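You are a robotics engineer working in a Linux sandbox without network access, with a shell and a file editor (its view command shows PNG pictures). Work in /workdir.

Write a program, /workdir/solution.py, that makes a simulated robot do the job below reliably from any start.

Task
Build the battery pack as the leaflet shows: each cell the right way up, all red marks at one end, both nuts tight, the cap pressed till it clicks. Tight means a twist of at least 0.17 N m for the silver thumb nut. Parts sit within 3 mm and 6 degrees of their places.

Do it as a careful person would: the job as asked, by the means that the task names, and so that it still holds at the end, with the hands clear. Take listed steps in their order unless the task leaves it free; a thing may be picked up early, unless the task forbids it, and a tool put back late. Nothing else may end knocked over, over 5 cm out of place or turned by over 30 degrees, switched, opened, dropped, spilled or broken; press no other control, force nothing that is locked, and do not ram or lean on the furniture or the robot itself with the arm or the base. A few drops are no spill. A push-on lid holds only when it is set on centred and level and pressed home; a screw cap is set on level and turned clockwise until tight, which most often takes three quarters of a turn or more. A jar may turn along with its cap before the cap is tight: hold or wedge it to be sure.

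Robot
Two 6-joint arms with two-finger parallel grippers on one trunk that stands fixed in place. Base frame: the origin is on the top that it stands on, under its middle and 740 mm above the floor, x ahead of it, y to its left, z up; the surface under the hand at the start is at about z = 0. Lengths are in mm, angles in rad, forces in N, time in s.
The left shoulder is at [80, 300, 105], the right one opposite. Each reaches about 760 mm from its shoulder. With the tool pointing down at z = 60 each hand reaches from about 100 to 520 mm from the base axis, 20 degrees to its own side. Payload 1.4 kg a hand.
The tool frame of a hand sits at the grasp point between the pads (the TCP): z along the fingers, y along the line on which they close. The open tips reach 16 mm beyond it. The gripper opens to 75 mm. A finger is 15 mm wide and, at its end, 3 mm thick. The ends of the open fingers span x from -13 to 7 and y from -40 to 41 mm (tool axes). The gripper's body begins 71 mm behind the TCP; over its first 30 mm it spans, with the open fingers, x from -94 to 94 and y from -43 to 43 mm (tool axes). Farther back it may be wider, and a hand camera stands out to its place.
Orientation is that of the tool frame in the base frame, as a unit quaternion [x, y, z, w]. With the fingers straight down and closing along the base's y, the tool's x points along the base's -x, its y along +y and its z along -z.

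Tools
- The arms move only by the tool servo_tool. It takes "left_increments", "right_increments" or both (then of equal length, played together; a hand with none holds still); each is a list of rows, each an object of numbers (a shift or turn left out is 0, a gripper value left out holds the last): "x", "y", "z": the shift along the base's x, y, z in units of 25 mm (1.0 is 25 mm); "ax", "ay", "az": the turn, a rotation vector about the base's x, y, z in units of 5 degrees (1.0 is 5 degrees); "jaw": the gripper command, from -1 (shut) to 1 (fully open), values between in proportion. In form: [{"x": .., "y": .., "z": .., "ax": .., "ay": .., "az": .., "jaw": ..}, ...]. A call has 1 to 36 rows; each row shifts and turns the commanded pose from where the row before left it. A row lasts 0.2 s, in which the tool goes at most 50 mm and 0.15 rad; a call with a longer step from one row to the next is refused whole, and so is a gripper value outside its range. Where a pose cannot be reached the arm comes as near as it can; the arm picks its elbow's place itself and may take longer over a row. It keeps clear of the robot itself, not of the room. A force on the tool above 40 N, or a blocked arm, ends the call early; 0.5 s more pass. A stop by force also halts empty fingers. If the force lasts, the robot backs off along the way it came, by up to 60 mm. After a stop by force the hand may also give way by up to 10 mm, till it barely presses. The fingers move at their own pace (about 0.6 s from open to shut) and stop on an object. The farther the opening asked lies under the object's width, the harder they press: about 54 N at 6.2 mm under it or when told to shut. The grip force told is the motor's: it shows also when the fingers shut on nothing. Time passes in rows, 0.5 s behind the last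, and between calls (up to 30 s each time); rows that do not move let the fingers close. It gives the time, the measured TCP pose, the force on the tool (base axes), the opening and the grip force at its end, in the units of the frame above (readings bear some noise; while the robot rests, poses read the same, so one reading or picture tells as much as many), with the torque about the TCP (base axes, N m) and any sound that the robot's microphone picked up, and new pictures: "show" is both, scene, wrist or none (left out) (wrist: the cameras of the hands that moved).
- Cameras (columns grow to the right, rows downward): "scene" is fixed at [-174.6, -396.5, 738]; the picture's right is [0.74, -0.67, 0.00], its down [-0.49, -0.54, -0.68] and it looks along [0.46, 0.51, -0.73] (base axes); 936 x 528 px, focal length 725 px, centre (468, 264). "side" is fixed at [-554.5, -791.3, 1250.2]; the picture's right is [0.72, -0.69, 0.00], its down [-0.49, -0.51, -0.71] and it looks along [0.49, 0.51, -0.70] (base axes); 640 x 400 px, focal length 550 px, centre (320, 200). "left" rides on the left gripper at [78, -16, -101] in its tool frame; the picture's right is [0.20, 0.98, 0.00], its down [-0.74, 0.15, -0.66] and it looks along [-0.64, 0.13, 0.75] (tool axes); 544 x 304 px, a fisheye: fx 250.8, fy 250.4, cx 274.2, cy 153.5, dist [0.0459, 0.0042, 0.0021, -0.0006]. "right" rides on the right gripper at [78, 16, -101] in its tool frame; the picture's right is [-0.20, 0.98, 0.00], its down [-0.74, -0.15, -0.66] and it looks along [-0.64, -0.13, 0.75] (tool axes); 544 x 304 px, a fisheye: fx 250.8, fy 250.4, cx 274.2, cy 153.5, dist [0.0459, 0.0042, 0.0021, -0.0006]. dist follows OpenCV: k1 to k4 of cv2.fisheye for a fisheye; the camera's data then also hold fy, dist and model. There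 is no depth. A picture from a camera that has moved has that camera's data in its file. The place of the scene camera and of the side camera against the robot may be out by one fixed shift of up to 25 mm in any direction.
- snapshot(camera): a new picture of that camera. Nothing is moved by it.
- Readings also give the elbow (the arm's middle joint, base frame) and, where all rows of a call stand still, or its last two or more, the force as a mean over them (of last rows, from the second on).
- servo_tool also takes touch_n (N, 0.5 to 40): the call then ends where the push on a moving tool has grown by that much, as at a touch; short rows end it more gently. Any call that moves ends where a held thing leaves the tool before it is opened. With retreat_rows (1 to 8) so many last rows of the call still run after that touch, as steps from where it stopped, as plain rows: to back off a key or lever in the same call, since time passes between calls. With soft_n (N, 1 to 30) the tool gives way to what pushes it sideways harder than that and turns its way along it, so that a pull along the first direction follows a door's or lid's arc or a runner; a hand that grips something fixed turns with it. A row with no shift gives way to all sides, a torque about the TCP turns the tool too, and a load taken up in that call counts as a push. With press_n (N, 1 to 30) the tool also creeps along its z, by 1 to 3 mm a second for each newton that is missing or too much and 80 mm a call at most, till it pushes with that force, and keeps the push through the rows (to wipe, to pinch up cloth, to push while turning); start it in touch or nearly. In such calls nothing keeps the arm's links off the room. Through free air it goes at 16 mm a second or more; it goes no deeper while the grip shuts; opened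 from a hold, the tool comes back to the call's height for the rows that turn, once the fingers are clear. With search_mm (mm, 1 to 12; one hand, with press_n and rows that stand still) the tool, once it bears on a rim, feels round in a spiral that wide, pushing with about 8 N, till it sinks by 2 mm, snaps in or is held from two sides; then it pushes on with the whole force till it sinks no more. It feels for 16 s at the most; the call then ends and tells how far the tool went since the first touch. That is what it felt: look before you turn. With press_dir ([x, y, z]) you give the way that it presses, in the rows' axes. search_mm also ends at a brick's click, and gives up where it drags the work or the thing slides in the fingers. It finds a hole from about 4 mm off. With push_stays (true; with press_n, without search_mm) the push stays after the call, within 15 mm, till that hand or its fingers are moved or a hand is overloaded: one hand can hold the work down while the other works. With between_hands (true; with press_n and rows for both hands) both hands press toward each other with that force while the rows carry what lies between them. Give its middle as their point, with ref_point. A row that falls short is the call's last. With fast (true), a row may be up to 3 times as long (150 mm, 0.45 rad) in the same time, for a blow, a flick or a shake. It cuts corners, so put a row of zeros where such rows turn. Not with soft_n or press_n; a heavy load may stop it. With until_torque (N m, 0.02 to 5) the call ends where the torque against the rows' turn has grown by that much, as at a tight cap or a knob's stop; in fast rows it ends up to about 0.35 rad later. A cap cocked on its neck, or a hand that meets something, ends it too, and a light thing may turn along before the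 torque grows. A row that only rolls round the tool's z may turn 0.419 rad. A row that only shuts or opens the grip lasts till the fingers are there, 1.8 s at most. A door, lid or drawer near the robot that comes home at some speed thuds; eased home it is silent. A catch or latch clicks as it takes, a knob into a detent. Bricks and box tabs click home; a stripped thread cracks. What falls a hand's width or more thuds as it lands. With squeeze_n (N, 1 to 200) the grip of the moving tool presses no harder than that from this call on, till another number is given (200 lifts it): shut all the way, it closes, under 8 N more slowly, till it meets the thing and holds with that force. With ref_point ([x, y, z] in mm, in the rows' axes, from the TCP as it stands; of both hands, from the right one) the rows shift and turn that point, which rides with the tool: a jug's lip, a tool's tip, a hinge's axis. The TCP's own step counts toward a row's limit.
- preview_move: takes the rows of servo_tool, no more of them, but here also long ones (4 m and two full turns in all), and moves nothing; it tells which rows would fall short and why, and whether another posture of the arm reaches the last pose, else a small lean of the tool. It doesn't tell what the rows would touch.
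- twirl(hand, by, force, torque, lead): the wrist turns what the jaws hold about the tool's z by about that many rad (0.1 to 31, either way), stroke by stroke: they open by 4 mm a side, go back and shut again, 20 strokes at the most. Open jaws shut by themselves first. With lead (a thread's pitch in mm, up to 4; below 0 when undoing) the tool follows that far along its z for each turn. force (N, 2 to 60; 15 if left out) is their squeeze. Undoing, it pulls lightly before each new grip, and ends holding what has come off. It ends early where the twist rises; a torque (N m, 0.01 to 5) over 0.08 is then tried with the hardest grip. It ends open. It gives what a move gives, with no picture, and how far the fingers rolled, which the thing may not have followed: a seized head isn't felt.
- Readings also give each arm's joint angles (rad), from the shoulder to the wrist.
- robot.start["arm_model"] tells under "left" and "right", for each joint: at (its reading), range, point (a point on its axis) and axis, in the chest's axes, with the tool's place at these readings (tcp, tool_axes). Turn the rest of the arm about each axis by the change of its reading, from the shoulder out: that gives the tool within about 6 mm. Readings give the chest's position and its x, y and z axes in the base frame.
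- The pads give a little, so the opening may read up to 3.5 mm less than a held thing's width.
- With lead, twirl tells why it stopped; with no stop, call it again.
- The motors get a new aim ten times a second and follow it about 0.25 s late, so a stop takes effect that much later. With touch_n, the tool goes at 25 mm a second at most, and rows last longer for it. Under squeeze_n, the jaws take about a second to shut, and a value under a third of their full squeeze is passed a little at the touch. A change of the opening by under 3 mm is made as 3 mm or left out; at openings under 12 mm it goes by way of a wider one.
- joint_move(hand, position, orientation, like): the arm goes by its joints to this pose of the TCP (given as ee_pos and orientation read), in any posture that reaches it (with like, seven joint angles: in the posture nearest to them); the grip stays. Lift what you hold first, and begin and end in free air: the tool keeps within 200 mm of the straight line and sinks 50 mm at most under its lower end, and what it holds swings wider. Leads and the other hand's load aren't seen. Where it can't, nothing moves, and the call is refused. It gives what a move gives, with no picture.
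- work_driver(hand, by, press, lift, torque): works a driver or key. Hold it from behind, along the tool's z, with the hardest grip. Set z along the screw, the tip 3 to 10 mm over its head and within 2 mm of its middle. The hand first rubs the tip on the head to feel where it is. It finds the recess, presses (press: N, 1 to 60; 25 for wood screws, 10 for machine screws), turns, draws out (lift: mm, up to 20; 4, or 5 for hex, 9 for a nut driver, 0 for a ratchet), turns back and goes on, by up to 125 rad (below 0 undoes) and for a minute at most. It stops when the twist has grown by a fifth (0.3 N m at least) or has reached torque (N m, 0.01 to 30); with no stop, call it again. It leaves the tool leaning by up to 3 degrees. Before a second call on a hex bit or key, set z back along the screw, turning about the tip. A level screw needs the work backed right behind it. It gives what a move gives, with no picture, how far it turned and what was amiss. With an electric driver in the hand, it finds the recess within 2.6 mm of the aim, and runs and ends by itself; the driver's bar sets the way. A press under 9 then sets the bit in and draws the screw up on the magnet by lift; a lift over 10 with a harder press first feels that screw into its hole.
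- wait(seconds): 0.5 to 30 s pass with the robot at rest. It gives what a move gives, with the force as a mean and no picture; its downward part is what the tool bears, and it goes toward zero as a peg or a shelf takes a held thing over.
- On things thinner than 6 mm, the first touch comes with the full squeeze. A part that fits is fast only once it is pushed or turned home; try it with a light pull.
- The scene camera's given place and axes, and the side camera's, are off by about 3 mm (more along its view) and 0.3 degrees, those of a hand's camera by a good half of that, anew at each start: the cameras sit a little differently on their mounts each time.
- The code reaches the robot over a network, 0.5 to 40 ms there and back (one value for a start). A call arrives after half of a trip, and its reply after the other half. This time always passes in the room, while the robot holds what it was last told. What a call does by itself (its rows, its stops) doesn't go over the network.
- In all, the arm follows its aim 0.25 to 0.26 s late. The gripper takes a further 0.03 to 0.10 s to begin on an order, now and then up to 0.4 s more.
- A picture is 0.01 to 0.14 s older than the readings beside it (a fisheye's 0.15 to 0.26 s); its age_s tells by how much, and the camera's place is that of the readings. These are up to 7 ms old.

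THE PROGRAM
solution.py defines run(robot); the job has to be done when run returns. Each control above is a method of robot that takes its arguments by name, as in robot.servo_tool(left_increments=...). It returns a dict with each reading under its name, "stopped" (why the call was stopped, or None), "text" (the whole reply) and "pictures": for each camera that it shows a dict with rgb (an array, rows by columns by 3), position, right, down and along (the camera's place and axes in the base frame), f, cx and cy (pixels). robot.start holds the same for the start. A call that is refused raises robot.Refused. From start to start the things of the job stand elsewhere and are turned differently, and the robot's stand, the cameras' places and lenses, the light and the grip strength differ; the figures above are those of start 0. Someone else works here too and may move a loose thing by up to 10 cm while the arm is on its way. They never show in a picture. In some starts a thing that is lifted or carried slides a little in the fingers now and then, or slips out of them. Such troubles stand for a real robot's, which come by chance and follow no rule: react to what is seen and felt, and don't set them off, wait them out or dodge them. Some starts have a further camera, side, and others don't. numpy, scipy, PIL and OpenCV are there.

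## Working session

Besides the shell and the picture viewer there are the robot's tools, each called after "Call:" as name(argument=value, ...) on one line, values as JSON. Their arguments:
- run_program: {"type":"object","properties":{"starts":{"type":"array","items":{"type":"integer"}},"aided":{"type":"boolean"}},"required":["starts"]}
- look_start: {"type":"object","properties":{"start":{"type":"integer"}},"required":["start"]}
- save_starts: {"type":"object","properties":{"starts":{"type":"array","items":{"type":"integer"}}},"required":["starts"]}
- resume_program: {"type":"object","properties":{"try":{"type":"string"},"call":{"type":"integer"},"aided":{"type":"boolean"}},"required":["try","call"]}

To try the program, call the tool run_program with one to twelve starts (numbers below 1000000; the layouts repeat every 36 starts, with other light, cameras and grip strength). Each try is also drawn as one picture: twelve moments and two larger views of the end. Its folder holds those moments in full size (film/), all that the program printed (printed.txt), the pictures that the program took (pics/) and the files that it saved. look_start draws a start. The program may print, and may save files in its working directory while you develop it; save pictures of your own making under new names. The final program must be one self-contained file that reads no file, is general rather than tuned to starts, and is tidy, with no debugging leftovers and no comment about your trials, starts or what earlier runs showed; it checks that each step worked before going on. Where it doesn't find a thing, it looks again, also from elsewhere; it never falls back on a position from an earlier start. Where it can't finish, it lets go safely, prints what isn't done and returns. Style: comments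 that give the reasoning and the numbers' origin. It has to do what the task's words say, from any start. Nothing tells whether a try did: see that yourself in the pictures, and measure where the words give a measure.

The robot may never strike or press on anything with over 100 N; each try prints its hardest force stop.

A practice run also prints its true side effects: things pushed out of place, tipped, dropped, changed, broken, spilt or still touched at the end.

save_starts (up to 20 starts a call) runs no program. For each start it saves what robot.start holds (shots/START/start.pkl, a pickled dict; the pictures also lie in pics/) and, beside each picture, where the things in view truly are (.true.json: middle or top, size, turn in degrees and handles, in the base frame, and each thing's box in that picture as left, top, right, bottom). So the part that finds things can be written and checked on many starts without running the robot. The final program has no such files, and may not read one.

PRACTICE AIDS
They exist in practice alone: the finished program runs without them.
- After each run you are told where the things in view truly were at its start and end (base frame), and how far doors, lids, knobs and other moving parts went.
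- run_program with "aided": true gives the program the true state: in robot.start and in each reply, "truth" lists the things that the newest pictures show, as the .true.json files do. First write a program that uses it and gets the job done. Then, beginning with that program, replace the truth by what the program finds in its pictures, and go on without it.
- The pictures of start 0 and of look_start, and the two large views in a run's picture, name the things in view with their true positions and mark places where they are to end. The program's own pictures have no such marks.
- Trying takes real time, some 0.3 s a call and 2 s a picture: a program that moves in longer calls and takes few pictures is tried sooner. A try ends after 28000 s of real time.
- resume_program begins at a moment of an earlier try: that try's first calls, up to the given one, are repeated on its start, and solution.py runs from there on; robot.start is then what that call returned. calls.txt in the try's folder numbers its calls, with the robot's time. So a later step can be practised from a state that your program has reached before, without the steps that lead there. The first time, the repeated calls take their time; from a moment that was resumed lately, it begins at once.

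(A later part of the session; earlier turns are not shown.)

```bash
cd /workdir && sed -n 1560,2090p dev/final.py
```

```text
class Scene(Arms):
    """Adds the finding of the parts."""

    def __init__(self, robot):
        super().__init__(robot)
        self.bare = np.zeros(self.ground.shape, np.uint8)
        self.raised = {}        # outlines of parts that lay on something unseen
        self.refuted = []       # kinds and places where a close look showed nothing
        self.haunts, self.laid = [], []     # where large parts were found, and where parts were set down
        self.missing = dict.fromkeys(COUNTS, 0)     # how often a kind was sought in vain

    @property
    def case(self):
        return next((t for t in self.belief.things if t.kind == "case"), None)

    def loose(self, kind=None):
        return [t for t in self.belief.things if t.parent is None and t.kind != "case" and kind in (None, t.kind)]

    def seated(self):
        return sorted((t for t in self.belief.things if t.place), key=lambda t: t.pose[2, 3])

    def top(self):
        """What shows best where the pack stands: the topmost of case, frame, board and cover."""
        return ([self.case] + [t for t in self.seated() if t.kind in SLABS])[-1]

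    def astray(self, thing):
        """Whether a loose part lies on the pack."""
        x, y, z = middle(thing.kind, inv(self.belief.where(self.case)) @ self.belief.where(thing))
        return abs(x) < LONG[1] + 5 and abs(y) < WIDE[1] + 5 and z > 20

    def see(self, hand, *things, need=0.45):
        """Takes a picture and finds these things in it. Says of each whether it showed."""
        view, = self.look(hand)
        return [self.find(view, thing, need) for thing in things]

    def find(self, view, thing, need):
        belief = self.belief
        if thing.parent in HANDS:       # it may have slid or swung between the pads
            pads = inv(thing.pose) @ shift(z=TIP - 4)
            slacks = [spread_at(pads, k, 0.3, k, 1, 2.5 * k, 1) for k in (3, 8)]
            belief.shake(thing, spread_at(pads, 0.15, 0.03, 0.15, 0.05, 0.5, 0.05))
        elif thing.parent is None:      # it may have been pushed along the table
            slacks = [spread_at(pose(belief.where(thing)[:3, :3].T), k, k, 1, 1.5, 1.5, k) for k in (4, 13)]
        else:                           # it may be caught above its seat
            slacks = [spread(1.5, 1.5, k, 4, 4, 3) for k in (3, 9)]
        if thing is not self.case:
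            return belief.observe(view, thing, need, slacks).good
        belief.aim(view)
        shape, blockers = belief.outlook(thing)
        edges = len(Trace(view, shape, belief.where(thing), blockers).s)
        shown = belief.observe(view, thing, need, slacks if edges >= 34 else ()).good
        # Cells hide much of the case, but show its place as well.
        cells = [t for t in self.seated() if t.kind == "cell" and self.top() is thing and edges < 70]
        return sum([belief.observe(view, cell, 0.6).good for cell in cells]) > 2 or shown

    def both(self, postures):
        for _ in range(3):
            stop = self.play({hand: self.joint_rows(hand, [postures[hand]]) for hand in HANDS}, dict.fromkeys(HANDS, 0))
            if stop != "out of reach":
                break
        if stop:
            raise Stuck(f"the arms stopped while looking round: {stop}")

    def look_round(self):
        """Pictures of the whole table; each further time from other places."""
        belief, views, high, swing = self.belief, [], np.array([0.2, -0.35, 1.45, 0, 0]), np.zeros(6)
        if belief.white:
            swing[0] = RNG.uniform(-0.15, 0.15)
            for hand in HANDS:
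                self.travel(hand, np.r_[0, high])
        else:
            self.both({hand: np.r_[belief.joints[hand][0], high] for hand in HANDS})
        for postures in zip(*map(survey_postures, HANDS)):
            self.both(dict(zip(HANDS, postures + swing)))
            views += self.look(*HANDS)
        self.both({hand: parked(hand) for hand in HANDS})
        if belief.white:
            calibrate(views, copy.deepcopy(belief))
        else:
            belief.white = {hand: table_colour([v for v in views if v.hand == hand]) for hand in HANDS}
            calibrate(views, belief)
        return views

    def doubt(self, kind, M):
        """What speaks against a find: close looks that showed nothing there and, for a small part, its distance
        from the rest of the kit, which is laid out with gaps of some 200 mm at most."""
        again = sum(k == kind and np.linalg.norm(at - M[:2, 3]) < 15 for k, at in self.refuted)
        apart = min((np.linalg.norm(at - M[:2, 3]) for at in self.haunts + self.laid), default=0)
        return 0.06 * again ** 2 + 0.6 * ramp(apart, 250, 550) * (kind in SMALL)

    def lose(self, thing, words):
        """Gives up a part that is not where or what it seemed. Returns the failure."""
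        if thing.parent is None:
            self.refuted.append((thing.kind, self.belief.where(thing)[:2, 3]))
            self.belief.forget(thing)
        return Lost(words)

    def find_pack(self, mosaics):
        """Looks for the pack's red marks near where it stood, in case it has been moved."""
        belief, top = self.belief, self.top()
        old, rise = belief.where(self.case), inv(belief.where(self.case)) @ belief.where(top)
        marks = {"board": 84, "cover": 93}.get(top.kind, CASE_TOP)
        near = np.linalg.norm(MAP_XY - old[:2, 3], axis=-1) < 170
        clues = (("red", marks, MARKS, boxes((-68, -52, -8, 8)), 0.5),)
        best = 0.4, None
        for k, M in enumerate([old] + [M for _, M in candidates(mosaics, 360, clues, 10, near)]):
            others = [(M @ t.pose, solid) for t in self.seated() if t is not top for solid in t.shape.solids]
            fit = Fit(best_views(mosaics.views, M, 4), top.shape, M @ rise, spread(3, 3, 3, 1.5, 1.5, 4), others, 1.2)
            best = max(best, (fit.quality + 0.08 * (k == 0), fit.pose @ inv(rise)), key=lambda b: b[0])
        if best[1] is None:
            raise Lost("the pack is not to be seen")
        belief.reset(self.case, None, best[1], spread(3, 3, 4, 4, 4, 3))

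    def add_parts(self, mosaics, kinds, looks, within=IN_REACH, askew=False):
        """Takes in the best finds for the parts not yet known. The large ones come first and show where the kit is."""
        belief = self.belief
        wanted = {kind: COUNTS[kind] - sum(t.kind == kind for t in belief.things) for kind in kinds}
        fits = detect(mosaics, wanted, belief.bodies(), looks, within, askew)
        for small in (False, True):
            finds = [(merit - self.doubt(kind, M), kind, M) for merit, kind, M in fits if (kind in SMALL) == small]
            for merit, kind, M in sorted(finds, key=lambda find: -find[0]):
                need = {"nut": 0.66, "cap": 0.57}.get(kind, 0.36) * 0.88 ** min(self.missing[kind], 3)
                taken = any(solid.distance(carry(inv(B), middle(kind, M))) < 1.5 for B, solid in belief.bodies())
                if merit > need and wanted[kind] and not taken:
                    belief.add(kind, M, spread(3, 3, 4, 4, 4, 3))
                    wanted[kind] -= 1
                    if merit > 0.6 and not small:
                        self.haunts.append(M[:2, 3])

    def survey(self):
        """Looks over the whole table and finds the pack and all loose parts anew."""
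        belief = self.belief
        mosaics = Mosaics(self.look_round())
        for thing in self.loose():
            if not self.astray(thing):
                belief.forget(thing)
        if self.case and self.case.parent is None:
            self.find_pack(mosaics)
        self.add_parts(mosaics, COUNTS, LOOKS)
        sought = [kind for kind in COUNTS if self.missing[kind] and kind != "case"]
        if sought and self.case:        # a part that does not show may have fallen over, or onto the pack
            on_pack = footprint_gap(belief.where(self.case), MAP_XY[..., None, :]) < 10
            level = max(carry(belief.where(t), t.shape.solids[0].corners)[:, 2].max() for t in belief.family(self.case))
            self.add_parts(mosaics, sought, FALLEN, askew=True)
            self.add_parts(mosaics, sought, lifted(LOOKS + FALLEN, level), on_pack, True)
        if not self.case:
            self.missing["case"] += 1
            raise Lost("the case is not to be seen")
        if self.case.parent is None:
            belief.rest(self.case, 0, 0.2, 0.1)
        self.ground = terrain(mosaics.views, belief.bodies())
        self.bare = ((self.ground == 0) & IN_REACH & (np.linalg.norm(MAP_XY, axis=-1) > 66)).astype(np.uint8)
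        for hand in HANDS:      # the robot's feet look like the table
            fill(self.bare, arm_base(hand) + grid((-70, 60), (-110, 110), (0,)), 0)
        outlines = {t: carry(belief.where(t), t.shape.corners) for t in self.loose() if t.kind in SLABS}
        self.raised = {t: at for t, at in outlines.items() if (at - t.shape.corners)[:, 2].max() > 6}
        # A tray, up to 330 mm long, has straight sides, so it goes on under a slab that lies on its edge.
        for rim in cv2.findContours(np.uint8(self.ground == WOOD_TOP), cv2.RETR_EXTERNAL, cv2.CHAIN_APPROX_SIMPLE)[0]:
            if max(cv2.boundingRect(rim)[2:]) * CELL < 330:
                cv2.fillConvexPoly(self.bare, cv2.convexHull(rim), 0)
        # The large parts, of known size, tell the arms' errors better than specks can.
        large = [self.top()] + self.loose("frame") + self.loose("cover")
        for view in mosaics.views:
            belief.follow(view.joints)
            for thing in large:
                if view in best_views(mosaics.views, belief.where(thing), 6):
                    belief.observe(view, thing, 0.6)
        belief.follow({hand: read_joints(self.reply, hand) for hand in HANDS})


# ---------------------------------------------------------------- planning

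LIFT = 42       # mm; clear of racks and stands, and far enough off to see a part whole


class Grip:
    """A way to hold a part: the tool's pose in the part's axes and the width between the pads."""

    def __init__(self, tool, width, spare, cost):
        self.tool, self.width, self.cost = tool, width, cost
        self.open = min(width + 2 * spare, FULL_OPEN)


PITCHES = (0, 8, 16, 24, 32, 42, -12, -24)      # degrees; above 0 the fingers lean away from the camera
ROUND = range(0, 360, 15)
ACROSS, ALONG = (0, 180), (90, 270)


def grips(z, width, headings, offsets=(0,), pitches=PITCHES, spare=7, base=np.eye(4), cost=0.0):
    """Grips from above whose fingertips, 15 mm wide, end at height z."""
    return [Grip(base @ shift(x, 0, z + 7 * abs(np.sin(p * DEG))) @ turn(z=h * DEG) @ turn(y=-p * DEG) @ DOWN
                 @ shift(x=1.5, z=-TIP), width, spare, cost + (p / 30) ** 2 + (x / 40) ** 2)
            for x in offsets for h in headings for p in pitches]


def slab_grips(z):
    """Across a slab, with the fingers wide open or, where room is short, barely wider than it."""
    offsets = (0, 14, -14, 28, -28, 42, -42)
    return grips(z, 58, ACROSS, offsets, spare=9) + grips(z, 58, ACROSS, offsets, (0, 16, -12), 4, cost=0.4)


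GRIPS = {
    "case": (grips(19, 58, ACROSS, (0, 14, -14, 28, -28), spare=9)
             + grips(25, 58, ACROSS, (0, 14, -14), (0, -8), 9, cost=1)),
    "panel": grips(30, 2, ACROSS, (0, 14, -14, 26, -26), spare=9) + [       # far out, as its slot's play allows
        grip for lean in (4, -4, 7.5, -7.5) for grip in
        grips(-4, 2, ACROSS, (0, 20, -20), (0, 16, -12), 9, shift(z=34) @ turn(x=lean * DEG), 0.6 * abs(lean))],
    "cell": grips(CELL_HALF - 14, 18, ROUND),
    "frame": slab_grips(-1),
    "board": slab_grips(-2),
    "cover": slab_grips(1) + [grip for width, headings in ((7.6, ACROSS), (15.6, ALONG))       # or by its plug
                              for grip in grips(10, width, headings, (PLUG_X,), cost=2.5)],
    "red plate": grips(4, 33.4, ACROSS) + grips(4, 15, ALONG),
    "black plate": grips(4, 33.4, ACROSS) + grips(4, 15, ALONG),
    "blue plate": grips(4, 33.4, ACROSS) + grips(4, 39, ALONG),
    "nut": grips(3, 23.5, ROUND, spare=6),
    "cap": grips(4, 13, ACROSS) + grips(4, 21.4, ALONG, cost=0.5),
}
# Shut fingertips on a slab's top, near its middle and clear of the cover's plug.
PRESSES = {kind: grips(SHAPES[kind].solids[0].corners[:, 2].max(), 0, ROUND, (6,), (0, 16, 32, -16), 0)
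           for kind in SLABS}
# The pack is held by one end, the hand leaning far out, clear of the hand that turns the other end's nut.
HOLDS = {end: [grip for z in (14, 8, 20) for h, pitches in ((90 + 90 * end, (46, 42, 54)), (90 - 90 * end, (-44, -54)))
               for grip in grips(z, 58, (h,), (60 * end,), pitches, 9, cost=0.5 * (z > 14))] for end in (1, -1)}
# Cells are held at the red end (1) or the other (-1). A lying one is taken beyond the cradle's rails.
END_GRIPS = {1: GRIPS["cell"], -1: grips(CELL_HALF - 14, 18, ROUND, base=FLIP)}
# The fingertip's inner corner stays above the rails' height; where the outer one is the lower, it goes deeper.
SIDE_GRIPS = {end: [grip for h, p in itertools.product(ACROSS, PITCHES) for grip in
                    grips(-4.5 + np.clip(7 * end * np.cos(h * DEG) * np.sin(p * DEG), -3, 0), 18, (h,), (30 * end,),
                          (p,), base=inv(LYING))] for end in (1, -1)}


@functools.lru_cache
def fallen_grips(kind, axis, sign):
    """Grips across the outline of a part that lies with another side up: this axis of its own."""
    base = pose(np.roll(np.eye(3), -axis - 1, 1) * (1, sign, sign))
    corners = carry(inv(base), SHAPES[kind].corners)
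    low, high = corners.min(0), corners.max(0)
    size, base, out = high - low, base @ shift(*(low + high)[:2] / 2), []
    for k in np.nonzero(size[:2] < 60)[0]:
        out += grips(max(high[2] - 8, low[2] - 2), size[k], ACROSS, (0, 26, -26)[:3 if size[1 - k] > 60 else 1],
                     base=base @ turn(z=(1 - k) * np.pi / 2))
    return out


def grips_on(kind, M):
    """The grips that a part offers as it lies."""
    if kind == "cell":
        return SIDE_GRIPS[1] + SIDE_GRIPS[-1] if abs(M[2, 2]) < 0.7 else END_GRIPS[np.sign(M[2, 2])]
    axis = np.abs(M[2, :3]).argmax()
    return GRIPS[kind] if M[2, 2] > 0.7 else fallen_grips(kind, axis, np.sign(M[2, axis]))


def likenesses(kind):
    """The turns about its z after which a part is the same."""
    return [turn(z=a * DEG) for a in {"cell": ROUND, "nut": ROUND, "case": (0,), "board": (0,), "cover": (0,)}
            .get(kind, ACROSS)]


class Place:
    """Where a part belongs in the case. Heights are those of its underside, over the table."""

    def __init__(self, kind, x, y, seat, entry, above, flipped=False, release=None):
        self.kind, self.x, self.y, self.flipped = kind, x, y, flipped
        self.seat, self.entry, self.above = seat, entry, above
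        self.release = seat if release is None else release

    def pose(self, z):
        M = shift(self.x, self.y, z + (CELL_HALF if self.kind == "cell" else 0))
        return M @ FLIP if self.flipped else M


# The leaflet's steps 2 to 10, in order. Rows of cells count from the case's red end.
PLACES = ([Place("panel", 0, y, 12, CASE_TOP, 66) for y in (SLOT_Y, -SLOT_Y)]
          + [Place("cell", x, y, 4.5, CASE_TOP, 74, flipped=x in (-12, 36), release=21) for x, y in CELL_HOLES]
          + [Place("frame", 0, 0, 63, STUD_TOP, 110)]
          + [Place(colour + " plate", x, 0, 69.3, 73, 90) for colour, x in (("red", -36), ("blue", 0), ("black", 36))]
          + [Place("board", 0, 0, 81.2, STUD_TOP, 110), Place("cover", 0, 0, 84.5, STUD_TOP, 110)]
          + [Place("nut", x, 0, 93, STUD_TOP, 110, release=99) for x in STUDS]
          + [Place("cap", PLUG_X, 0, 93, 102, 110)])


def strain(poses, hand):
    """A cost for tool poses near the joints' stops or the arm's own body; infinite beyond them."""
    q = ik(poses, hand)
    room, own = joint_room(q), own_gap(poses, q, hand)
    return np.where((room > 0.05) & (own > -20), 2 * ramp(room, 0.25, 0.05) ** 2 + 4 * ramp(own, 30, -20) ** 2, np.inf)


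def site_cost(poses):
    """A hand can roll all round while pointing down only 140 to 370 mm from its base. So the pack is best
    built between the arms, with one end toward each, and out of the way of the mast."""
    centre, axis = poses[..., :2, 3], poses[..., :2, 0] * np.sign(poses[..., 1:2, 0])
    cost = 6 * ramp(np.abs(poses[..., 0, 0]), 0.3, 0.9) + 8 * ramp(centre[..., 0], 230, 150)
    for hand in HANDS:
        to = centre - arm_base(hand)[:2]
        stud = np.linalg.norm(to + SIDE[hand] * STUDS[1] * axis, axis=-1)
        cost += 6 * (ramp(stud, 335, 400) + ramp(stud, 210, 140) + 2 * ramp(np.linalg.norm(to, axis=-1), 385, 520))
        holds = [np.where(end * poses[..., 1, 0] * SIDE[hand] > 0, strain(poses @ HOLDS[end][0].tool, hand), 9)
                 for end in HOLDS]
        cost += 1.5 * np.min(holds, 0)
    return cost


class Planner:
    """Rates poses of a hand that handles a thing. The other arm is parked, or `beside` it as it takes it."""

    def __init__(self, arms, hand, thing, beside=None):
        self.arms, self.hand, self.thing, self.known = arms, hand, thing, {}
        self.whim = min(arms.failures, 3)       # after a failure, chance helps to choose another grip
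        family = arms.belief.family(thing)
        self.skin = np.concatenate([carry(np.eye(4) if t is thing else t.pose, t.shape.skin) for t in family])
        self.room = Room(arms, hand, family, parked(OTHER[hand]))
        self.taking, self.mount, self.blockers = self.room, arms.belief.mount(hand), arms.belief.bodies(but=family)
        if beside is not None:
            self.taking = Room(arms, hand, family, beside)
            self.blockers += arm_solids(beside, OTHER[hand], arms.width(OTHER[hand]))

    def blindness(self, poses, source):
        """A cost for what would hide the thing from the hand's camera."""
        points = carry(source, self.skin[::len(self.skin) // 30 + 1]) + 2 * EZ
        return 8 * ramp(np.mean([hidden((M @ self.mount)[:3, 3], points, self.blockers) for M in poses]), 0.3, 0.8)

    def crowding(self, poses, width, taking=True):
        """A cost for too little room round the hand; infinite where it would hit something."""
        key = (np.round(poses, 1).tobytes(), width)
            room, postures = self.taking if taking else self.room, ik(poses, self.hand)
            hard = min(room.clearance(q, width) for q in postures)
            # The robot also keeps the hand, which is 190 mm wide, off a trunk between its shoulders.
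            near = own_gap(poses, postures, self.hand).min() < 35 or poses[0, 0, 3] < 170
            if hard > -0.5 and near and self.arms.balks(self.hand, poses, width):
                hard = -1
            soft = room.clearance(postures[0], width, wood=True) if taking and hard > -0.5 else 9
            self.known[key] = 3 * ramp(hard, 7, 0) ** 2 + 2 * ramp(soft, 3, -3) if hard > -0.5 else np.inf

    def fits(self, grip):
        """Whether the part itself leaves room for the hand's body."""
        return gap([(grip.tool @ M, s) for M, s in hand_solids(self.hand, grip.width)[len(FINGERS):]], self.skin) > 4

    def put_down(self, grip, ways, bound=np.inf, prices=0):
        """The cheapest of some ways, each a stack of the part's poses from its place up: cost, number."""
        poses = ways @ grip.tool
        costs, best = strain(poses, self.hand).max(1) + prices, (bound, None)
        for i in np.argsort(costs):
            if costs[i] >= best[0]:
                break
            best = min(best, (costs[i] + self.crowding(poses[i], grip.width + 6, False), i), key=lambda b: b[0])
        return best

    def serves(self, choices, ways):
        """The least cost of putting a cell in, however it came into the hand."""
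        return min(grip.cost + self.put_down(grip, ways)[0] for grip in choices[:len(PITCHES)])

    def carry(self, choices, source, ways=None, bound=np.inf, up=EZ, prices=0):
        """The cheapest grip with which the part can be taken and put down: cost, grip."""
        tools = source @ np.array([grip.tool for grip in choices])
        picks = np.stack([backed(tools, by, self.hand, up) for by in (0, 15, LIFT)], 1)
        first = strain(picks, self.hand).max(1) + [grip.cost for grip in choices]
        first += RNG.uniform(0, self.whim, len(first))
        least = first.copy()
        for i in np.nonzero(np.isfinite(first))[0] if ways is not None else ():
            least[i] += (strain(ways @ choices[i].tool, self.hand).max(1) + prices).min()
        best = bound, None
        for i in np.argsort(least):
            if least[i] >= best[0]:
                break
            if self.fits(choices[i]):
                cost = first[i] + self.blindness(picks[i, 1:], source)
                cost += self.crowding(picks[i], choices[i].open) if cost < best[0] else 0
                if ways is not None and cost < best[0]:
                    more, way = self.put_down(choices[i], ways, best[0] - cost, prices)
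                    cost += np.inf if way is None else more
                best = min(best, (cost, choices[i]), key=lambda b: b[0])
        return best


# ---------------------------------------------------------------- handling

FLEX = 0.4          # mm that the links give under a light push, unseen by the motors
FAINT = 0.34        # a glare lowers the quality of a true fit to this; bare table gives 0 to 0.2


class Handler(Scene):
    """Takes parts and sets them into the case."""

    spoilt = None       # a part whose grip has proved no good

    def ways(self, place, case=None):
        """The ways in, as poses of the part: where it is let go, where it enters, and above."""
        case = self.belief.where(self.case) if case is None else case
        heights = (place.release, (place.release + place.above) / 2, place.above)
        return np.array([[case @ place.pose(z) @ S for z in heights] for S in likenesses(place.kind)])

    def park(self, hand):
        if np.abs(self.belief.joints[hand] - parked(hand)).max() > 0.1:
            self.travel(hand, parked(hand))

    def withdraw(self, hand, by, up=EZ):
        """Draws the hand back in the plane of its fingers, as far as the joints allow."""
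        roll = self.belief.joints[hand][5]
        tool = self.belief.where(hand) @ turn(z=np.clip(roll, Q_LOW[5] + 0.07, Q_HIGH[5] - 0.07) - roll)
        goals = [backed(tool, part * by, hand, up) for part in (1, 0.8, 0.6, 0.4, 0.2)]
        self.glide(hand, next((M for M in goals if joint_room(ik(M, hand)) > 0), goals[-1]), 60)

    def tour(self, hand, poses):
        """Stops at each of these poses that the hand has a free way to."""
        for M in poses:
            q, width = ik(M, hand), self.width(hand)
            if strain(M, hand) < np.inf and Room(self, hand).clearance(q, width, self.load(hand)) > -1:
                try:
                    self.travel(hand, q)
                except Barred:
                    continue
                yield M

    def close_in(self, hand, thing, grip, up=EZ):
        """Brings the open fingers round a thing, looking at it on the way. Returns how far short they stay."""
        def goal(by):
            return backed(self.belief.where(thing) @ grip.tool, by, hand, up)

        def sight():
            if not self.see(hand, thing)[0]:
                self.glide(hand, goal(30))
                if not self.see(hand, thing, need=FAINT)[0]:
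                    raise self.lose(thing, f"the {thing.kind} is not where it was")

        self.travel(hand, goal(LIFT), grip.open)
        sight()
        M = self.belief.where(thing)
        if thing.parent is None and thing.kind not in ("cell", "panel") and abs(M[2, 3]) < 2.5 and tilt(M) < 5 * DEG:
            self.belief.rest(thing, 0, 0.3, 0.3)
        self.glide(hand, goal(20))
        sight()
        self.glide(hand, goal(3), 40)
        self.settle(hand, goal(0))
        return -(inv(goal(0)) @ self.belief.where(hand))[2, 3]

    def take(self, hand, thing, grip, up=EZ):
        belief, giver = self.belief, thing.parent
        # The table stops the fingers 2 mm short at most. Shut on a tray's edge, they would drag the tray.
        if self.close_in(hand, thing, grip, up) > (3.5 if thing.kind in SLABS else 5.5) and not giver:
            raise Wedged(thing)
        self.shut(hand, thing, grip)
        if giver:
            self.jaws(giver, self.grasps[giver] + 22)
            self.withdraw(giver, LIFT, -belief.where(giver)[:3, 2])
        else:
            self.withdraw(hand, LIFT)
        self.see(hand, thing)

    def hand_over(self, giver, end, ways):
        """Holds a part out between the arms, and the other hand takes it by its top (1) or its other end (-1)."""
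        thing, taker, free = self.held(giver), OTHER[giver], end * EZ
        choices = END_GRIPS[end] if thing.kind == "cell" else GRIPS[thing.kind]
        shows = np.tile(np.eye(4), (6000, 1, 1))
        shows[:, :3, :3] = Rotation.random(len(shows), random_state=RNG).as_matrix()
        shows[:, :3, 3] = RNG.uniform((230, -120, 190), (400, 120, 300), (len(shows), 3))
        costs = np.maximum(*(strain(shows @ inv(thing.pose) @ shift(z=-by), giver) for by in (0, LIFT)))
        costs -= SIDE[taker] * (shows[:, 1, :3] @ free)
        tools, room = np.array([grip.tool for grip in choices]), Room(self, giver)
        for i in np.nonzero(costs < -0.3)[0]:
            both = np.maximum(strain(shows[i] @ tools, taker), strain(shows[i] @ shift(*LIFT * free) @ tools, taker))
            costs[i] += np.sort(both)[len(both) // 5] - 10
        best = (np.inf,)
        for i in np.argsort(costs)[:8]:
            q, up = ik(shows[i] @ inv(thing.pose), giver), shows[i, :3, :3] @ free
            if costs[i] < np.inf and room.clearance(q, self.width(giver) + 22, self.load(giver)) > 12:
                cost, grip = Planner(self, taker, thing, q).carry(choices, shows[i], ways, best[0], up)
                best = (cost, q, grip, up) if grip else best
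        if best[0] == np.inf:
            raise Stuck("the hands cannot meet")
        _, q, grip, up = best
        self.travel(giver, q)
        self.see(giver, thing)
        self.take(taker, thing, grip, up)
        self.park(giver)

    def plan(self, place, things):
        """The best of some parts for a place: hand, part and grip."""
        ways, need, best, serves = self.ways(place), -1 if place.flipped else 1, (np.inf, None, None, None), {}
        for thing, hand in itertools.product(things, HANDS):
            M, planner = self.belief.where(thing), Planner(self, hand, thing)
            plans = [(0, grips_on(thing.kind, M), ways if M[2, 2] > 0.7 else None)]
            if thing.kind == "cell":
                lying, upper = abs(M[2, 2]) < 0.7, int(np.sign(M[2, 2]))
                serves = serves or {h: Planner(self, h, thing).serves(END_GRIPS[need], ways) for h in HANDS}
                plans = [(0, END_GRIPS[need], ways)] if upper == need and not lying else []
                # Each hand-over changes the hand and the end that is held. Standing cells are kept for
                # the places that need none.
                for end, choices in (SIDE_GRIPS if lying else {upper: END_GRIPS[upper]}).items():
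                    plans.append((4 * (lying != place.flipped)
                                  + (8 + serves[hand] if end == need else 4 + serves[OTHER[hand]]), choices, None))
            for extra, choices, onward in plans:
                cost, grip = planner.carry(choices, M, onward, best[0] - extra)
                best = (cost + extra, hand, thing, grip) if grip else best
        return best[1:]

    def shut(self, hand, thing, grip):
        belief, before = self.belief, self.belief.where(hand)
        edgewise = thing.kind == "panel" and grip.width > 10       # it would buckle under the full squeeze
        width = self.grasps[hand] = self.jaws(hand, 0, squeeze_n=6 if edgewise else 200)
        if not grip.width - 4.5 < width < grip.width + 2.5:
            words = f"the fingers missed the {thing.kind}"
            raise self.lose(thing, words) if thing.parent is None and self.failures else Stuck(words)
        # The pads centre and align the part; along them it stays about where it was.
        pads = grip.tool @ shift(z=TIP - 4)
        crept = adjoint(grip.tool) @ log(inv(before) @ belief.where(hand))
        belief.grasp(thing, hand, spread_at(pads, 0.4, 3, 0.4, 6, 1.5, 6) + 0.4 * np.outer(crept, crept))
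        self.spoilt = None
        off = log(inv(shift(z=TIP - 4)) @ thing.pose @ pads)
        J = np.zeros((6, len(belief.cov)))
        J[:, thing.slot] = adjoint(inv(pads))
        belief.learn(J[1::2], -off[1::2], (0.25, 1.2 * DEG, 1.2 * DEG))

    def miss(self, thing, goal):
        """How far a part is from a pose in the case, in the case's axes."""
        now = inv(self.belief.where(self.case)) @ self.belief.where(thing)
        return np.r_[(now - goal)[:3, 3], rotvec(now @ inv(goal))]

    def lower(self, hand, place, z, slack=1.8):
        """Lowers the held part to a height, with a light push. False if it is caught above it."""
        def above():
            return self.miss(self.held(hand), place.pose(z))[2]

        self.play({hand: self.line(hand, shift(z=-above() - 2) @ self.aims[hand], 25)})
        return above() < slack

    def goes_in(self, hand, place):
```

```bash
cd /workdir && sed -n 2090,2615p dev/final.py
```

```text
    def goes_in(self, hand, place):
        depths = [*np.arange(place.entry - 5, place.release + 3, -12), place.release]
        # A large part's height in the hand is unsure by up to 3 mm. That is allowed for once it is well in.
        return all(self.lower(hand, place, z, 4 if z < place.entry - 15 else 1.8) for z in depths)

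    def way_in(self, hand, place):
        """The number of the best way in for the part as it is held, or None."""
        thing = self.held(hand)
        return Planner(self, hand, thing).put_down(Grip(inv(thing.pose), self.width(hand), 0, 0), self.ways(place))[1]

    def approach(self, hand, place):
        """Brings the held part over its place, after a look at the pack. Returns the tool's pose as a
        function of the part's height, and how the part is turned."""
        belief, thing, way = self.belief, self.held(hand), self.way_in(hand, place)
        if way is None:
            raise Stuck(f"the {thing.kind} cannot be brought to its place in this grip")
        turned = likenesses(place.kind)[way]

        def goal(z):
            return belief.where(self.case) @ place.pose(z) @ turned @ inv(thing.pose)

        # A frame, board or cover in the hand hides the pack, so that is looked at from beside it.
        sides = [shift(z=abs(y) / 7) @ goal(max(place.above, 110) if y else place.above) @ shift(y=y * SIDE[hand])
                 for y in (0, 65, -65)[place.kind in SLABS:]]
        if not any(self.see(hand, self.case, thing)[0] for _ in self.tour(hand, sides)):
            raise Lost("the case is not where it was")
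        if np.linalg.norm((goal(place.above) - belief.where(hand))[:3, 3]) > 12:
            self.travel(hand, goal(place.above))
        return goal, turned

    def feel_rim(self, hand, place, goal):
        """Sight cannot tell a shallow hole from its rim, so the part is first set on the rim on purpose.
        A nut's place is surest across the pads, and the others' rims are broadest across the case."""
        belief, thing = self.belief, self.held(hand)
        across = belief.where(hand if place.kind == "nut" else self.case)[:2, 1]
        for by, depth in ((5, 4), (-5, 4), (5, 8)):
            self.glide(hand, shift(*by * across) @ goal(place.entry + 4), 40)
            self.see(hand, self.case, thing)
            self.settle(hand, shift(*by * across) @ goal(place.entry + 4), 1.2, 3, 0)
            touched = not self.lower(hand, place, place.entry - depth, 0)
            if touched:
                belief.touch(thing, self.case, place.entry - FLEX)
            self.glide(hand, shift(z=6 if touched else depth + 4) @ belief.where(hand), 40)
            if touched:
                return
        raise Stuck(f"the {thing.kind} touches nothing at its place")

    def enter(self, hand, place, goal):
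        """The joints slip by about a millimetre at a time, more than some parts have room for. One that is caught
        on a rim is lifted and tried again, each time where the hole is likeliest after the tries so far."""
        thing, hover = self.held(hand), place.entry + 4
        reach = 0 if place.kind in ("cell", "nut") else thing.shape.corners[:, :2].max()
        offsets = grid(*[np.arange(-4, 4.1, 0.25)] * 2)
        odds, jammed, shallow = 1 / (2 + (offsets ** 2).sum(1)) ** 2, 0, place.entry - place.seat < 11
        if shallow:
            self.feel_rim(hand, place, goal)
        for k in range(24):
            aside = shift(*self.belief.where(self.case)[:2, :2] @ offsets[odds.argmax()])
            self.glide(hand, aside @ goal(hover), 40)
            shifted = abs(self.width(hand) - self.grasps[hand]) > 2.5
            if k % 3 == 0 or jammed or shifted:
                self.settle(hand, aside @ goal(hover), 1.2, 4, reach)
                if not self.see(hand, self.case, thing)[1] and shifted or jammed > 2:
                    break
            self.settle(hand, aside @ goal(hover), 0.7, 6, reach)
            if self.goes_in(hand, place):
                return
            miss = self.miss(thing, place.pose(place.entry))
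            jammed += miss[2] < -3
            if shallow and miss[2] > 1.2:       # nothing stands above the rim, so the first touch was too low
                self.belief.touch(thing, self.case, place.entry - FLEX)
            odds *= 1 - 0.75 * np.exp(-((offsets - miss[:2]) ** 2).sum(1) / 0.8)
            self.glide(hand, shift(z=max(4 - miss[2], 3)) @ self.belief.where(hand), 40)
        self.spoilt = thing
        raise Stuck(f"the {thing.kind} does not go in")

    def release(self, hand, place, turned):
        """Lets go, and looks whether the part sits in its place. If not, it counts as loose again."""
        belief, thing = self.belief, self.held(hand)
        seat = place.pose(place.release if place.kind == "nut" else place.seat) @ turned
        self.jaws(hand, self.grasps[hand] + 9)
        belief.reset(thing, self.case, seat, spread(1, 1, 2, 4, 4, 2))
        self.withdraw(hand, 30)
        # Neighbours or a glare may hide it from here, but not from all sides.
        tool, axis = belief.where(hand), shift(*belief.where(thing)[:2, 3])
        sides = [axis @ turn(z=a * DEG) @ inv(axis) @ tool @ shift(z=-25) for a in (0, 45, -45, 100, -100, 180)]
        shown = (self.see(hand, self.case, thing)[1]
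                 or any(self.see(hand, self.case, thing, need=FAINT)[1] for _ in self.tour(hand, sides)))
        miss = self.miss(thing, seat)
        if not shown or np.linalg.norm(miss[:2]) > 2.7 or abs(miss[2]) > 2.7 or np.linalg.norm(miss[3:5]) > 5 * DEG:
            belief.hand_to(thing, None, spread(1, 1, 1, 2, 2, 2))
            words = f"the {thing.kind} does not sit in its place"
            raise Stuck(words) if shown else self.lose(thing, words)
        belief.reset(thing, self.case, seat, spread(0.25, 0.25, 0.5, 0.3, 0.3, 0.2))
        thing.place = place

    def insert(self, hand, place):
        goal, turned = self.approach(hand, place)
        self.enter(hand, place, goal)
        self.release(hand, place, turned)


# ------------------------------------------------------ moving things about

SITES = range(166, 400, 12), range(-132, 133, 12), range(0, 360, 15)      # x, y and heading of the pack
FEET = np.array([(-40, 0)] + [arm_base(hand)[:2] for hand in HANDS])        # the robot's own parts


class Mover(Handler):
    """Sets things down elsewhere on the table, and gets the part for a place into a hand."""

    def margins(self, thing, poses, points, but=()):
        """For each pose of a thing, how far each point of its plan is from all else on the table."""
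        free, own = self.bare.copy(), self.belief.family(thing)
        outlines = [(t, carry(self.belief.where(t), t.shape.corners)) for t in self.belief.things if t not in own]
        for other, corners in outlines + list(self.raised.items()):
            if other not in but:
                fill(free, corners, 0)
        cells = (points @ poses[:, :2, :2].transpose(0, 2, 1) + poses[:, None, :2, 3] - MAP_XY[0, 0]) / CELL
        return sample(cv2.distanceTransform(free, cv2.DIST_L2, 5) * CELL, cells[..., ::-1])

    def spots(self, thing, xs, ys, headings, but=()):
        """Poses on the bare table that leave room round a thing, and a price for having little."""
        poses = np.array([shift(x, y) for x, y in grid(xs, ys)])[:, None] @ [turn(z=a * DEG) for a in headings]
        poses, low, high = poses.reshape(-1, 4, 4), thing.shape.corners.min(0), thing.shape.corners.max(0)
        plan = grid(np.linspace(low[0], high[0], 11), np.linspace(low[1], high[1], 5))
        least = self.margins(thing, poses, plan, but).min(1)
        return poses[least > 9], 3 * ramp(least[least > 9], 45, 9) ** 2

    def plan_move(self, thing, choices, poses, prices, bound=np.inf):
        """The cheapest way, under a bound, to get a thing to one of some poses on the table: hand, grip and pose."""
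        best = bound, None, None, None
        for hand in () if not len(poses) else [thing.parent] if thing.parent else HANDS:
            planner, M = Planner(self, hand, thing), self.belief.where(thing)
            cost, grip = 0, Grip(inv(thing.pose), self.width(hand), 0, 0)
            far = np.linalg.norm(poses[:, :2, 3] - arm_base(hand)[:2], axis=1)
            effort = strain(poses @ grip.tool, hand) if thing.parent else 20 * ramp(far, 440, 520)
            few = np.argsort(prices + effort)[:400]
            ways = np.stack([shift(z=z) @ poses[few] for z in (1, 16, LIFT)], 1)
            if not thing.parent:
                cost, grip = planner.carry(choices, M, ways, best[0], prices=prices[few])
            way = planner.put_down(grip, ways, prices=prices[few])[1] if grip else None
            best = best if way is None else (cost, hand, grip, poses[few[way]])
        return best[1:]

    def relocate(self, thing, poses, prices, bound=np.inf):
        """Carries a thing to the best of some poses on the table. False if there is no way."""
        hand, grip, spot = self.plan_move(thing, grips_on(thing.kind, self.belief.where(thing)), poses, prices, bound)
        if grip:
            self.park(OTHER[hand])
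            if not thing.parent:
                self.take(hand, thing, grip)
            self.set_down(hand, spot)
        return grip is not None

    def shove(self, slab):
        """Drags a slab to where the fingers have room beside it, with the fingertips pressed on it at a few newtons."""
        M, moves, press = self.belief.where(slab), grid(*[np.arange(-108, 109, 4)] * 2), shift(z=-7)
        start = shift(*M[:2, 3]) @ turn(z=heading(M))
        poses, midway = (np.array([shift(*part * move) @ start for move in moves]) for part in (1, 0.5))
        plan, moved = grid(np.linspace(-66, 66, 11), np.linspace(-25, 25, 5)), np.linalg.norm(moves, axis=1)
        now, passing, then = (self.margins(slab, at, plan, [slab]) for at in (start[None], midway, poses))
        # It has to end on the bare table, and must not be dragged over more than it lies on already.
        able = (then.min(1) > 1) & ((passing < 1).sum(1) <= (now < 1).sum())
        taking = np.inf
        for x in (-42, 0, 42):      # where along it the fingers may take it
            room = self.margins(slab, poses, grid((x - 8, x + 8), (-33, 33)), [slab]).min(1)
            far = np.linalg.norm((poses @ shift(x))[:, None, :2, 3] - FEET[1:], axis=2).min(1)
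            taking = np.minimum(taking, 9 * ramp(room, 14, 2) + 6 * ramp(far, 370, 480) + 6 * ramp(far, 200, 140))
        prices = taking + 3 * ramp(then.min(1), 25, 1) + moved / 30 + 6 * ramp(moved, 20, 8)
        hand, grip, spot = self.plan_move(slab, PRESSES[slab.kind], poses[able], prices[able])
        if grip:
            self.close_in(hand, slab, grip)
            self.glide(hand, press @ self.belief.where(hand), 20)
            self.glide(hand, press @ spot @ grip.tool, 25)
            for _ in range(8):      # the arm gives, so the aim moves on by what is missing
                lag = np.clip((spot @ grip.tool - self.belief.where(hand))[:2, 3], -8, 8)
                if np.linalg.norm(lag) < 2 or self.play({hand: self.line(hand, shift(*lag) @ self.aims[hand], 25)}):
                    break
            self.withdraw(hand, LIFT)

    def set_down(self, hand, M):
        belief, thing = self.belief, self.held(hand)
        self.travel(hand, shift(z=LIFT) @ M @ inv(thing.pose))
        self.see(hand, thing)
        self.glide(hand, shift(z=12) @ M @ inv(thing.pose), 50)
        self.glide(hand, shift(z=-1.5) @ M @ inv(thing.pose), 20)
        self.jaws(hand, self.grasps[hand] + 12)
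        belief.hand_to(thing, None, spread(2.5, 2.5, 3, 3, 3, 2))
        belief.rest(thing, M[2, 3], 0.2, 0.1)
        self.laid.append(M[:2, 3])
        self.withdraw(hand, LIFT)
        self.see(hand, thing)

    def put_aside(self, thing, site=None):
        """Sets a part down well clear of the pack, or of its future site, where it can later be put in from."""
        site = self.belief.where(self.case) if site is None else site
        poses, prices = self.spots(thing, range(100, 461, 20), range(-400, 601, 20), range(0, 360, 30))
        moved = np.linalg.norm((poses - self.belief.where(thing))[:, :2, 3], axis=1)
        room = footprint_gap(site, poses[:, None, :2, 3]) - thing.shape.solids[0].radius
        prices += 3 * ramp(np.linalg.norm(poses[:, None, :2, 3] - FEET, axis=2), 220, 130).sum(1)
        prices += moved / 300 + 6 * ramp(moved, 130, 40) * (thing.parent is None) + 12 * ramp(room, 70, 0) ** 2
        taken = [t.place for t in self.seated()]
        ways = self.ways(next(p for p in PLACES if p.kind == thing.kind and p not in taken), site)
        onward = np.full(len(poses), 6.0)
        for hand, grip in itertools.product(HANDS, GRIPS[thing.kind]):
            cost = grip.cost + strain(ways @ grip.tool, hand).max(1).min()
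            if cost < onward.min() + 0.7:
                onward = np.minimum(onward, cost + strain(poses @ grip.tool, hand))
        return self.relocate(thing, poses, prices + onward)

    def shut_in(self, thing, site):
        """Whether a part would be hard to get at with the pack built at a site, all else being gone."""
        belief, M = self.belief, self.belief.where(thing)
        if footprint_gap(site, M[None, :2, 3]) > 130:
            return False
        real, costs = (belief.things, self.ground), []
        belief.things, self.ground = [thing], self.ground.copy()
        for top in (0, 66 if thing.kind in ("cell", "panel") else STUD_TOP):
            fill(self.ground, carry(site, SHAPES["case"].corners), top)
            costs.append(min(Planner(self, hand, thing).carry(grips_on(thing.kind, M), M)[0] for hand in HANDS))
        belief.things, self.ground = real
        return costs[1] > costs[0] + 3

    def site_case(self):
        """Moves the case to a site that suits the arms better, after the flat parts that would be in its way."""
        if self.case.parent is None and self.failures > 3:      # a poor site may still do
            return
        if self.case.parent is None:
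            now, things = site_cost(self.belief.where(self.case)), self.loose()
            flat = [t for t in things if t.kind not in ("cell", "panel")]
            poses, prices = self.spots(self.case, *SITES, flat)
            gaps = np.array([footprint_gap(poses, carry(self.belief.where(t), t.shape.skin[::13])) for t in things])
            needs = np.array([[30.0 * (t in flat)] for t in things])       # how much room each part needs
            dues = np.array([6 if t not in flat else 3.5 if t in self.raised else 2 if t.kind in SLABS else 0.8
                             for t in things])
            prices += site_cost(poses)
            for _ in range(12):
                totals = prices + dues @ (gaps < needs)
                if not (totals < now - 1).any():
                    return
                best = totals.argmin()
                site = poses[best]
                cramped = [i for i, t in enumerate(things) if gaps[i, best] >= needs[i] and self.shut_in(t, site)]
                if not cramped:
                    break
                needs[cramped, 0] = gaps[cramped, best] + 10
            for thing, close in zip(things, gaps[:, best] < needs[:, 0]):
                upper = self.uppermost(thing)
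                if close and thing in flat and self.put_aside(upper, site) and upper in self.raised:
                    self.survey()
                    return self.site_case()
        poses, prices = self.spots(self.case, *SITES)
        if self.case.parent is None:
            prices += 4 * ramp(np.linalg.norm(poses[:, :2, 3] - site[:2, 3], axis=1), 0, 60)
        self.relocate(self.case, poses, prices + site_cost(poses), np.inf if self.case.parent else now + 2)

    def make_room(self, thing):
        """Moves a flat neighbour, or else the pack, away from a part that no hand can get at."""
        at = self.belief.where(thing)[None, :2, 3]
        gaps = {t: np.linalg.norm(carry(self.belief.where(t), t.shape.skin)[:, :2] - at, axis=1).min()
                for t in self.loose() if t is not thing and t.kind not in ("cell", "panel")}
        if self.shut_in(thing, self.belief.where(self.case)) and not self.astray(thing):
            poses, prices = self.spots(self.case, *SITES)
            prices += site_cost(poses) + 20 * ramp(footprint_gap(poses, at), 130, 30)
            if self.relocate(self.case, poses, prices):
                return True
        return any(self.put_aside(t) for t in sorted(gaps, key=gaps.get) if gaps[t] < 60)

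    def uppermost(self, thing):
        """The part itself, or the one that lies on it."""
        points = carry(self.belief.where(thing), thing.shape.skin) + 3 * EZ
        for other in self.loose():
            over = [(self.belief.where(other), solid) for solid in other.shape.solids]
            if (other is not thing and other.kind not in ("cell", "panel")
                    and hidden(points[0] + 3000 * EZ, points, over, -1).mean() > 0.01):
                return other
        return thing

    def seek(self, kind):
        """Looks round for a kind of part. If none shows, a slab that may hide one is moved: first those that lie
        raised, then any that still lie as they were found, since a few millimetres of height are hard to see."""
        self.survey()
        if not self.loose(kind):
            slabs = [t for t in self.loose() if t in self.raised or t.kind in SLABS and self.missing[kind]
                     and all(np.linalg.norm(at - t.pose[:2, 3]) > 25 for at in self.laid)]
            slabs.sort(key=lambda t: -SLABS.index(t.kind))
            if not any(self.put_aside(self.uppermost(t)) for t in slabs):
                self.missing[kind] += 1
            if self.missing[kind] > 4:
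                raise Stuck(f"no {kind} is to be seen")

    def fetch(self, place):
        """Takes a part for a place, or does what has to be done before that."""
        things = self.loose(place.kind)
        if not things:
            return self.seek(place.kind)
        things = [t for t in things if self.astray(t)] or things
        hand, thing, grip = self.plan(place, [t for t in things if self.uppermost(t) is t])
        if grip:
            self.park(OTHER[hand])
            self.take(hand, thing, grip)
        elif not (place.kind not in ("cell", "panel") and any(self.put_aside(self.uppermost(t)) for t in things)
                  or self.failures and any(map(self.make_room, things))):
            raise Wedged(self.uppermost(things[0]))

    def bring(self, place):
        """Gets a part for a place into a hand, in a grip that it can be put in with. Returns that hand."""
        for _ in range(9):
            hand = next(filter(self.held, HANDS), None)
            thing = self.held(hand) if hand else None
            right = thing and thing.kind == place.kind and thing is not self.spoilt
            fit = right and self.way_in(hand, place) is not None
            if thing is None:
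                self.fetch(place)
            elif thing.kind == "cell":
                end, need = int(np.sign(inv(thing.pose)[2, 3])), -1 if place.flipped else 1
                if end == need and abs(thing.pose[2, 2]) > 0.7 and fit:
                    return hand
                self.hand_over(hand, -end, self.ways(place) if -end == need else None)
            elif fit:
                return hand
            elif thing.pose[2, 2] > -0.6:       # it was found fallen over, and is not held from above
                self.hand_over(hand, 1, None if self.failures > 2 else self.ways(place))
            elif not self.put_aside(thing):
                break
        raise Stuck(f"no {place.kind} could be brought")


# ------------------------------------------------------------- nuts and cap

PITCH = 1.0         # mm a turn, as the 6 mm studs have it
TWIST = 0.3         # N m; the task's 0.17 and a margin for the friction in the wrist's reading
NUT_GRIP = GRIPS["nut"][0]
NUT_CLEAR = 46      # the turning hand strays by 5 mm, and a finger that brushed the nut would roll round it


class Fastener(Mover):
    """Turns the nuts and presses the cap on."""

    def hold(self, hand, end):
        """Holds the pack by one end, lest it turn along with a nut."""
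        _, grip = Planner(self, hand, self.case).carry(HOLDS[end], self.belief.where(self.case))
        if grip is None:
            raise Stuck("the pack cannot be held where it stands")
        if self.close_in(hand, self.case, grip) > 2:        # the hand must not lean on what has stopped it
            self.glide(hand, shift(z=1) @ self.belief.where(hand), 20)
        if abs(self.jaws(hand, 0) - grip.width) > 4:
            raise Lost("the fingers missed the pack")
        self.belief.shake(self.case, spread(1.5, 1.5, 0.8, 2, 1, 1.5))

    def let_go(self, hand):
        self.jaws(hand, self.width(hand) + 16)
        self.belief.shake(self.case, spread(1.5, 1.5, 0.5, 1, 1, 1.5))
        self.belief.rest(self.case, 0, 0.2, 0.1)
        self.withdraw(hand, LIFT)
        self.park(hand)

    def screw(self, hand, nut, turns):
        """Turns a nut that is on its stud clockwise, stroke by stroke. True once it is tight."""
        belief = self.belief

        def tool(angle, lift=0):
            # A nut's own heading is of no account, and it is never quite as low as it may seem.
            x, y, z = belief.where(nut)[:3, 3]
            return shift(x, y, z + lift) @ turn(z=angle) @ NUT_GRIP.tool

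        def sweep(start, end, step, lift=0, **options):
            angles = np.linspace(start, end, int(abs(end - start) / step) + 2)[1:]
            first, *rest = [fk(self.as_read(hand, tool(a, lift)), hand) for a in angles]
            return self.play({hand: self.line(hand, first, 100) + rest}, **options)

        def angle_now():
            return low + (heading(belief.where(hand) @ inv(NUT_GRIP.tool)) - low + 1) % (2 * np.pi) - 1

        angles, room = np.arange(0, 360, 4) * DEG, Room(self, hand, belief.family(self.case))
        postures = ik(np.array([tool(a) for a in angles]), hand)
        free = [joint_room(q) > 0.1 and room.clearance(q, NUT_CLEAR) > 8 for q in postures]
        spans = [(free[i:] + free[:i] + [False]).index(False) for i in range(len(free))]
        low = angles[np.argmax(spans)]
        high = low + (max(spans) - 1) * 4 * DEG
        if high - low < 45 * DEG:
            raise Stuck("the hand has no room to turn the nut")
        self.travel(hand, tool(high, 25), NUT_CLEAR)
        self.see(hand, self.case, nut)
        left, tight = turns * 2 * np.pi, False
        while True:
            self.glide(hand, tool(high), 40)
            self.settle(hand, tool(high), 1, 4, 0)
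            if abs(self.jaws(hand, 0) - NUT_GRIP.width) > 3:
                raise Lost("the nut is not on its stud")
            # A stop comes 0.25 s late, so the last turn and a half go slowly.
            near = nut.pose[2, 3] < nut.place.seat + 1.5 * PITCH
            end = max(low, high - left)
            for k in range(12):
                before = angle_now()
                stop = sweep(before, end, 0.04 if near else 0.13, -2, until_torque=TWIST)
                # A stop may come from friction. A tight nut stops the hand twice in one place.
                tight = k > 0 and bool(stop) and before - angle_now() < 12 * DEG
                if tight or not stop or angle_now() < end + 4 * DEG:
                    break
            done = high - angle_now()
            left -= done
            nut.pose[2, 3] = max(nut.pose[2, 3] - PITCH * done / (2 * np.pi), nut.place.seat)
            self.jaws(hand, NUT_CLEAR)
            if tight or left < 20 * DEG:
                break
            sweep(angle_now(), high, 0.13, 5)
        self.withdraw(hand, LIFT)
        self.see(hand, self.case, nut)
        return tight

    def run_down(self, place, tight):
        """The hand on a nut's side screws it down until it is tight, or else to within a millimetre or two
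        of the cover."""
        nut = next(t for t in self.seated() if t.place is place)
        if self.failures > 1:       # the table is nearly bare by now, so there may be a better site
            self.site_case()
        hand, holder = HANDS if self.belief.where(self.case)[1, 0] * place.x > 0 else HANDS[::-1]
        self.park(hand)
        self.hold(holder, -np.sign(place.x))
        for _ in range(3):
            turns = (nut.pose[2, 3] - place.seat) / PITCH
            stopped = self.screw(hand, nut, turns + (3 if tight else -1))
            done = nut.pose[2, 3] < place.seat + 2 and (stopped or not tight)
            if done:
                break
        self.park(hand)
        self.let_go(holder)
        if not done:
            raise Stuck("the nut does not go down")

    def goes_in(self, hand, place):
        """The cap slips 2 mm over its plug and then has to be pressed. The arm gives by about 2 mm for each
        newton, so the aim sinks in small steps, by 60 mm at most, until the click is heard."""
        if place.kind != "cap":
            return super().goes_in(hand, place)
        if not self.lower(hand, place, place.entry - 2, 1.2):
            return False
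        clicked, rest = False, self.reply[hand + "_contact_force"][2]
        for _ in range(24):
            stop = self.play({hand: self.line(hand, shift(z=-2.5) @ self.aims[hand], 10)})
            clicked = any(word in str(self.reply.get("heard")) for word in ("snap", "click"))
            if clicked or stop or self.reply[hand + "_contact_force"][2] - rest > 30:
                break
        self.glide(hand, self.belief.where(hand), 20)
        return clicked


# --------------------------------------------------------------------- job

TRIES = 6           # for each step


class Job(Fastener):
    def fit(self, place):
        self.insert(self.bring(place), place)

    def steps(self):
        """Words and deeds, in the leaflet's order. One nut alone would lever the cover up as it is tightened,
        so the first is only run near the cover and is tightened last."""
        *parts, first, second, cap = PLACES
        fits = {place: (f"put in the {place.kind} at x {place.x}, y {place.y} of the case", self.fit, place)
                for place in PLACES}
        return ([("find the parts", self.survey), ("set the case between the arms", self.site_case)]
                + [fits[place] for place in parts]
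                + [fits[first], ("run the first nut down", self.run_down, first, False),
                   fits[second], ("tighten the second nut", self.run_down, second, True),
                   ("tighten the first nut", self.run_down, first, True), fits[cap]])

    def back_off(self):
        """Frees the hands from wherever a failure left them, one that holds something last. A part in a hand
        stays there."""
        for hand in sorted(HANDS, key=lambda h: (self.held(h) is not None, self.width(h))):
            tool = self.belief.where(hand)
            if self.held(hand) is None and np.abs(self.belief.joints[hand] - parked(hand)).max() > 0.1:
                self.jaws(hand, self.width(hand) + 12)
                self.withdraw(hand, LIFT, EZ if tool[2, 3] < 170 else -tool[:3, 2])
            elif tool[2, 3] < 170:
                self.withdraw(hand, LIFT)
            self.park(hand)

    def attempt(self, deed, *arguments):
        """Does a step. After a failure it backs off, looks round if something was lost, and tries again."""
        trouble, lost = None, False
        for self.failures in range(TRIES):
            try:
                if trouble:
                    self.back_off()
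                if isinstance(trouble, Wedged) and trouble.thing.kind in SLABS and not any(map(self.held, HANDS)):
                    self.shove(trouble.thing)
                if lost and deed != self.survey:
                    self.survey()
                lost = False
                return deed(*arguments)
            except Stuck as failure:
                trouble, lost = failure, lost or isinstance(failure, Lost)
                print(f"{self.reply['t']:.0f} s: {failure}")
        raise trouble

    def finish(self):
        """Sets down whatever is still held and draws both hands clear."""
        self.back_off()
        for hand in filter(self.held, HANDS):
            thing = self.held(hand)
            poses, prices = self.spots(thing, range(100, 461, 20), range(-400, 401, 20), range(0, 360, 30))
            if thing.kind == "cell":
                poses = poses @ shift(z=CELL_HALF) @ (FLIP if inv(thing.pose)[2, 3] < 0 else np.eye(4))
            self.relocate(thing, poses, prices)
            self.park(hand)


def run(robot):
    job = Job(robot)
    steps = job.steps()
    try:
        while steps:
            job.attempt(*steps[0][1:])
            del steps[0]
        print("The pack is built.")
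    except Stuck as failure:
        print(f"Stopped, as {failure}. Not done:", *(words for words, *_ in steps), sep="\n  ")
    try:
        job.attempt(job.finish)
    except Stuck as failure:
        print(f"The hands could not be drawn clear, as {failure}.")
```

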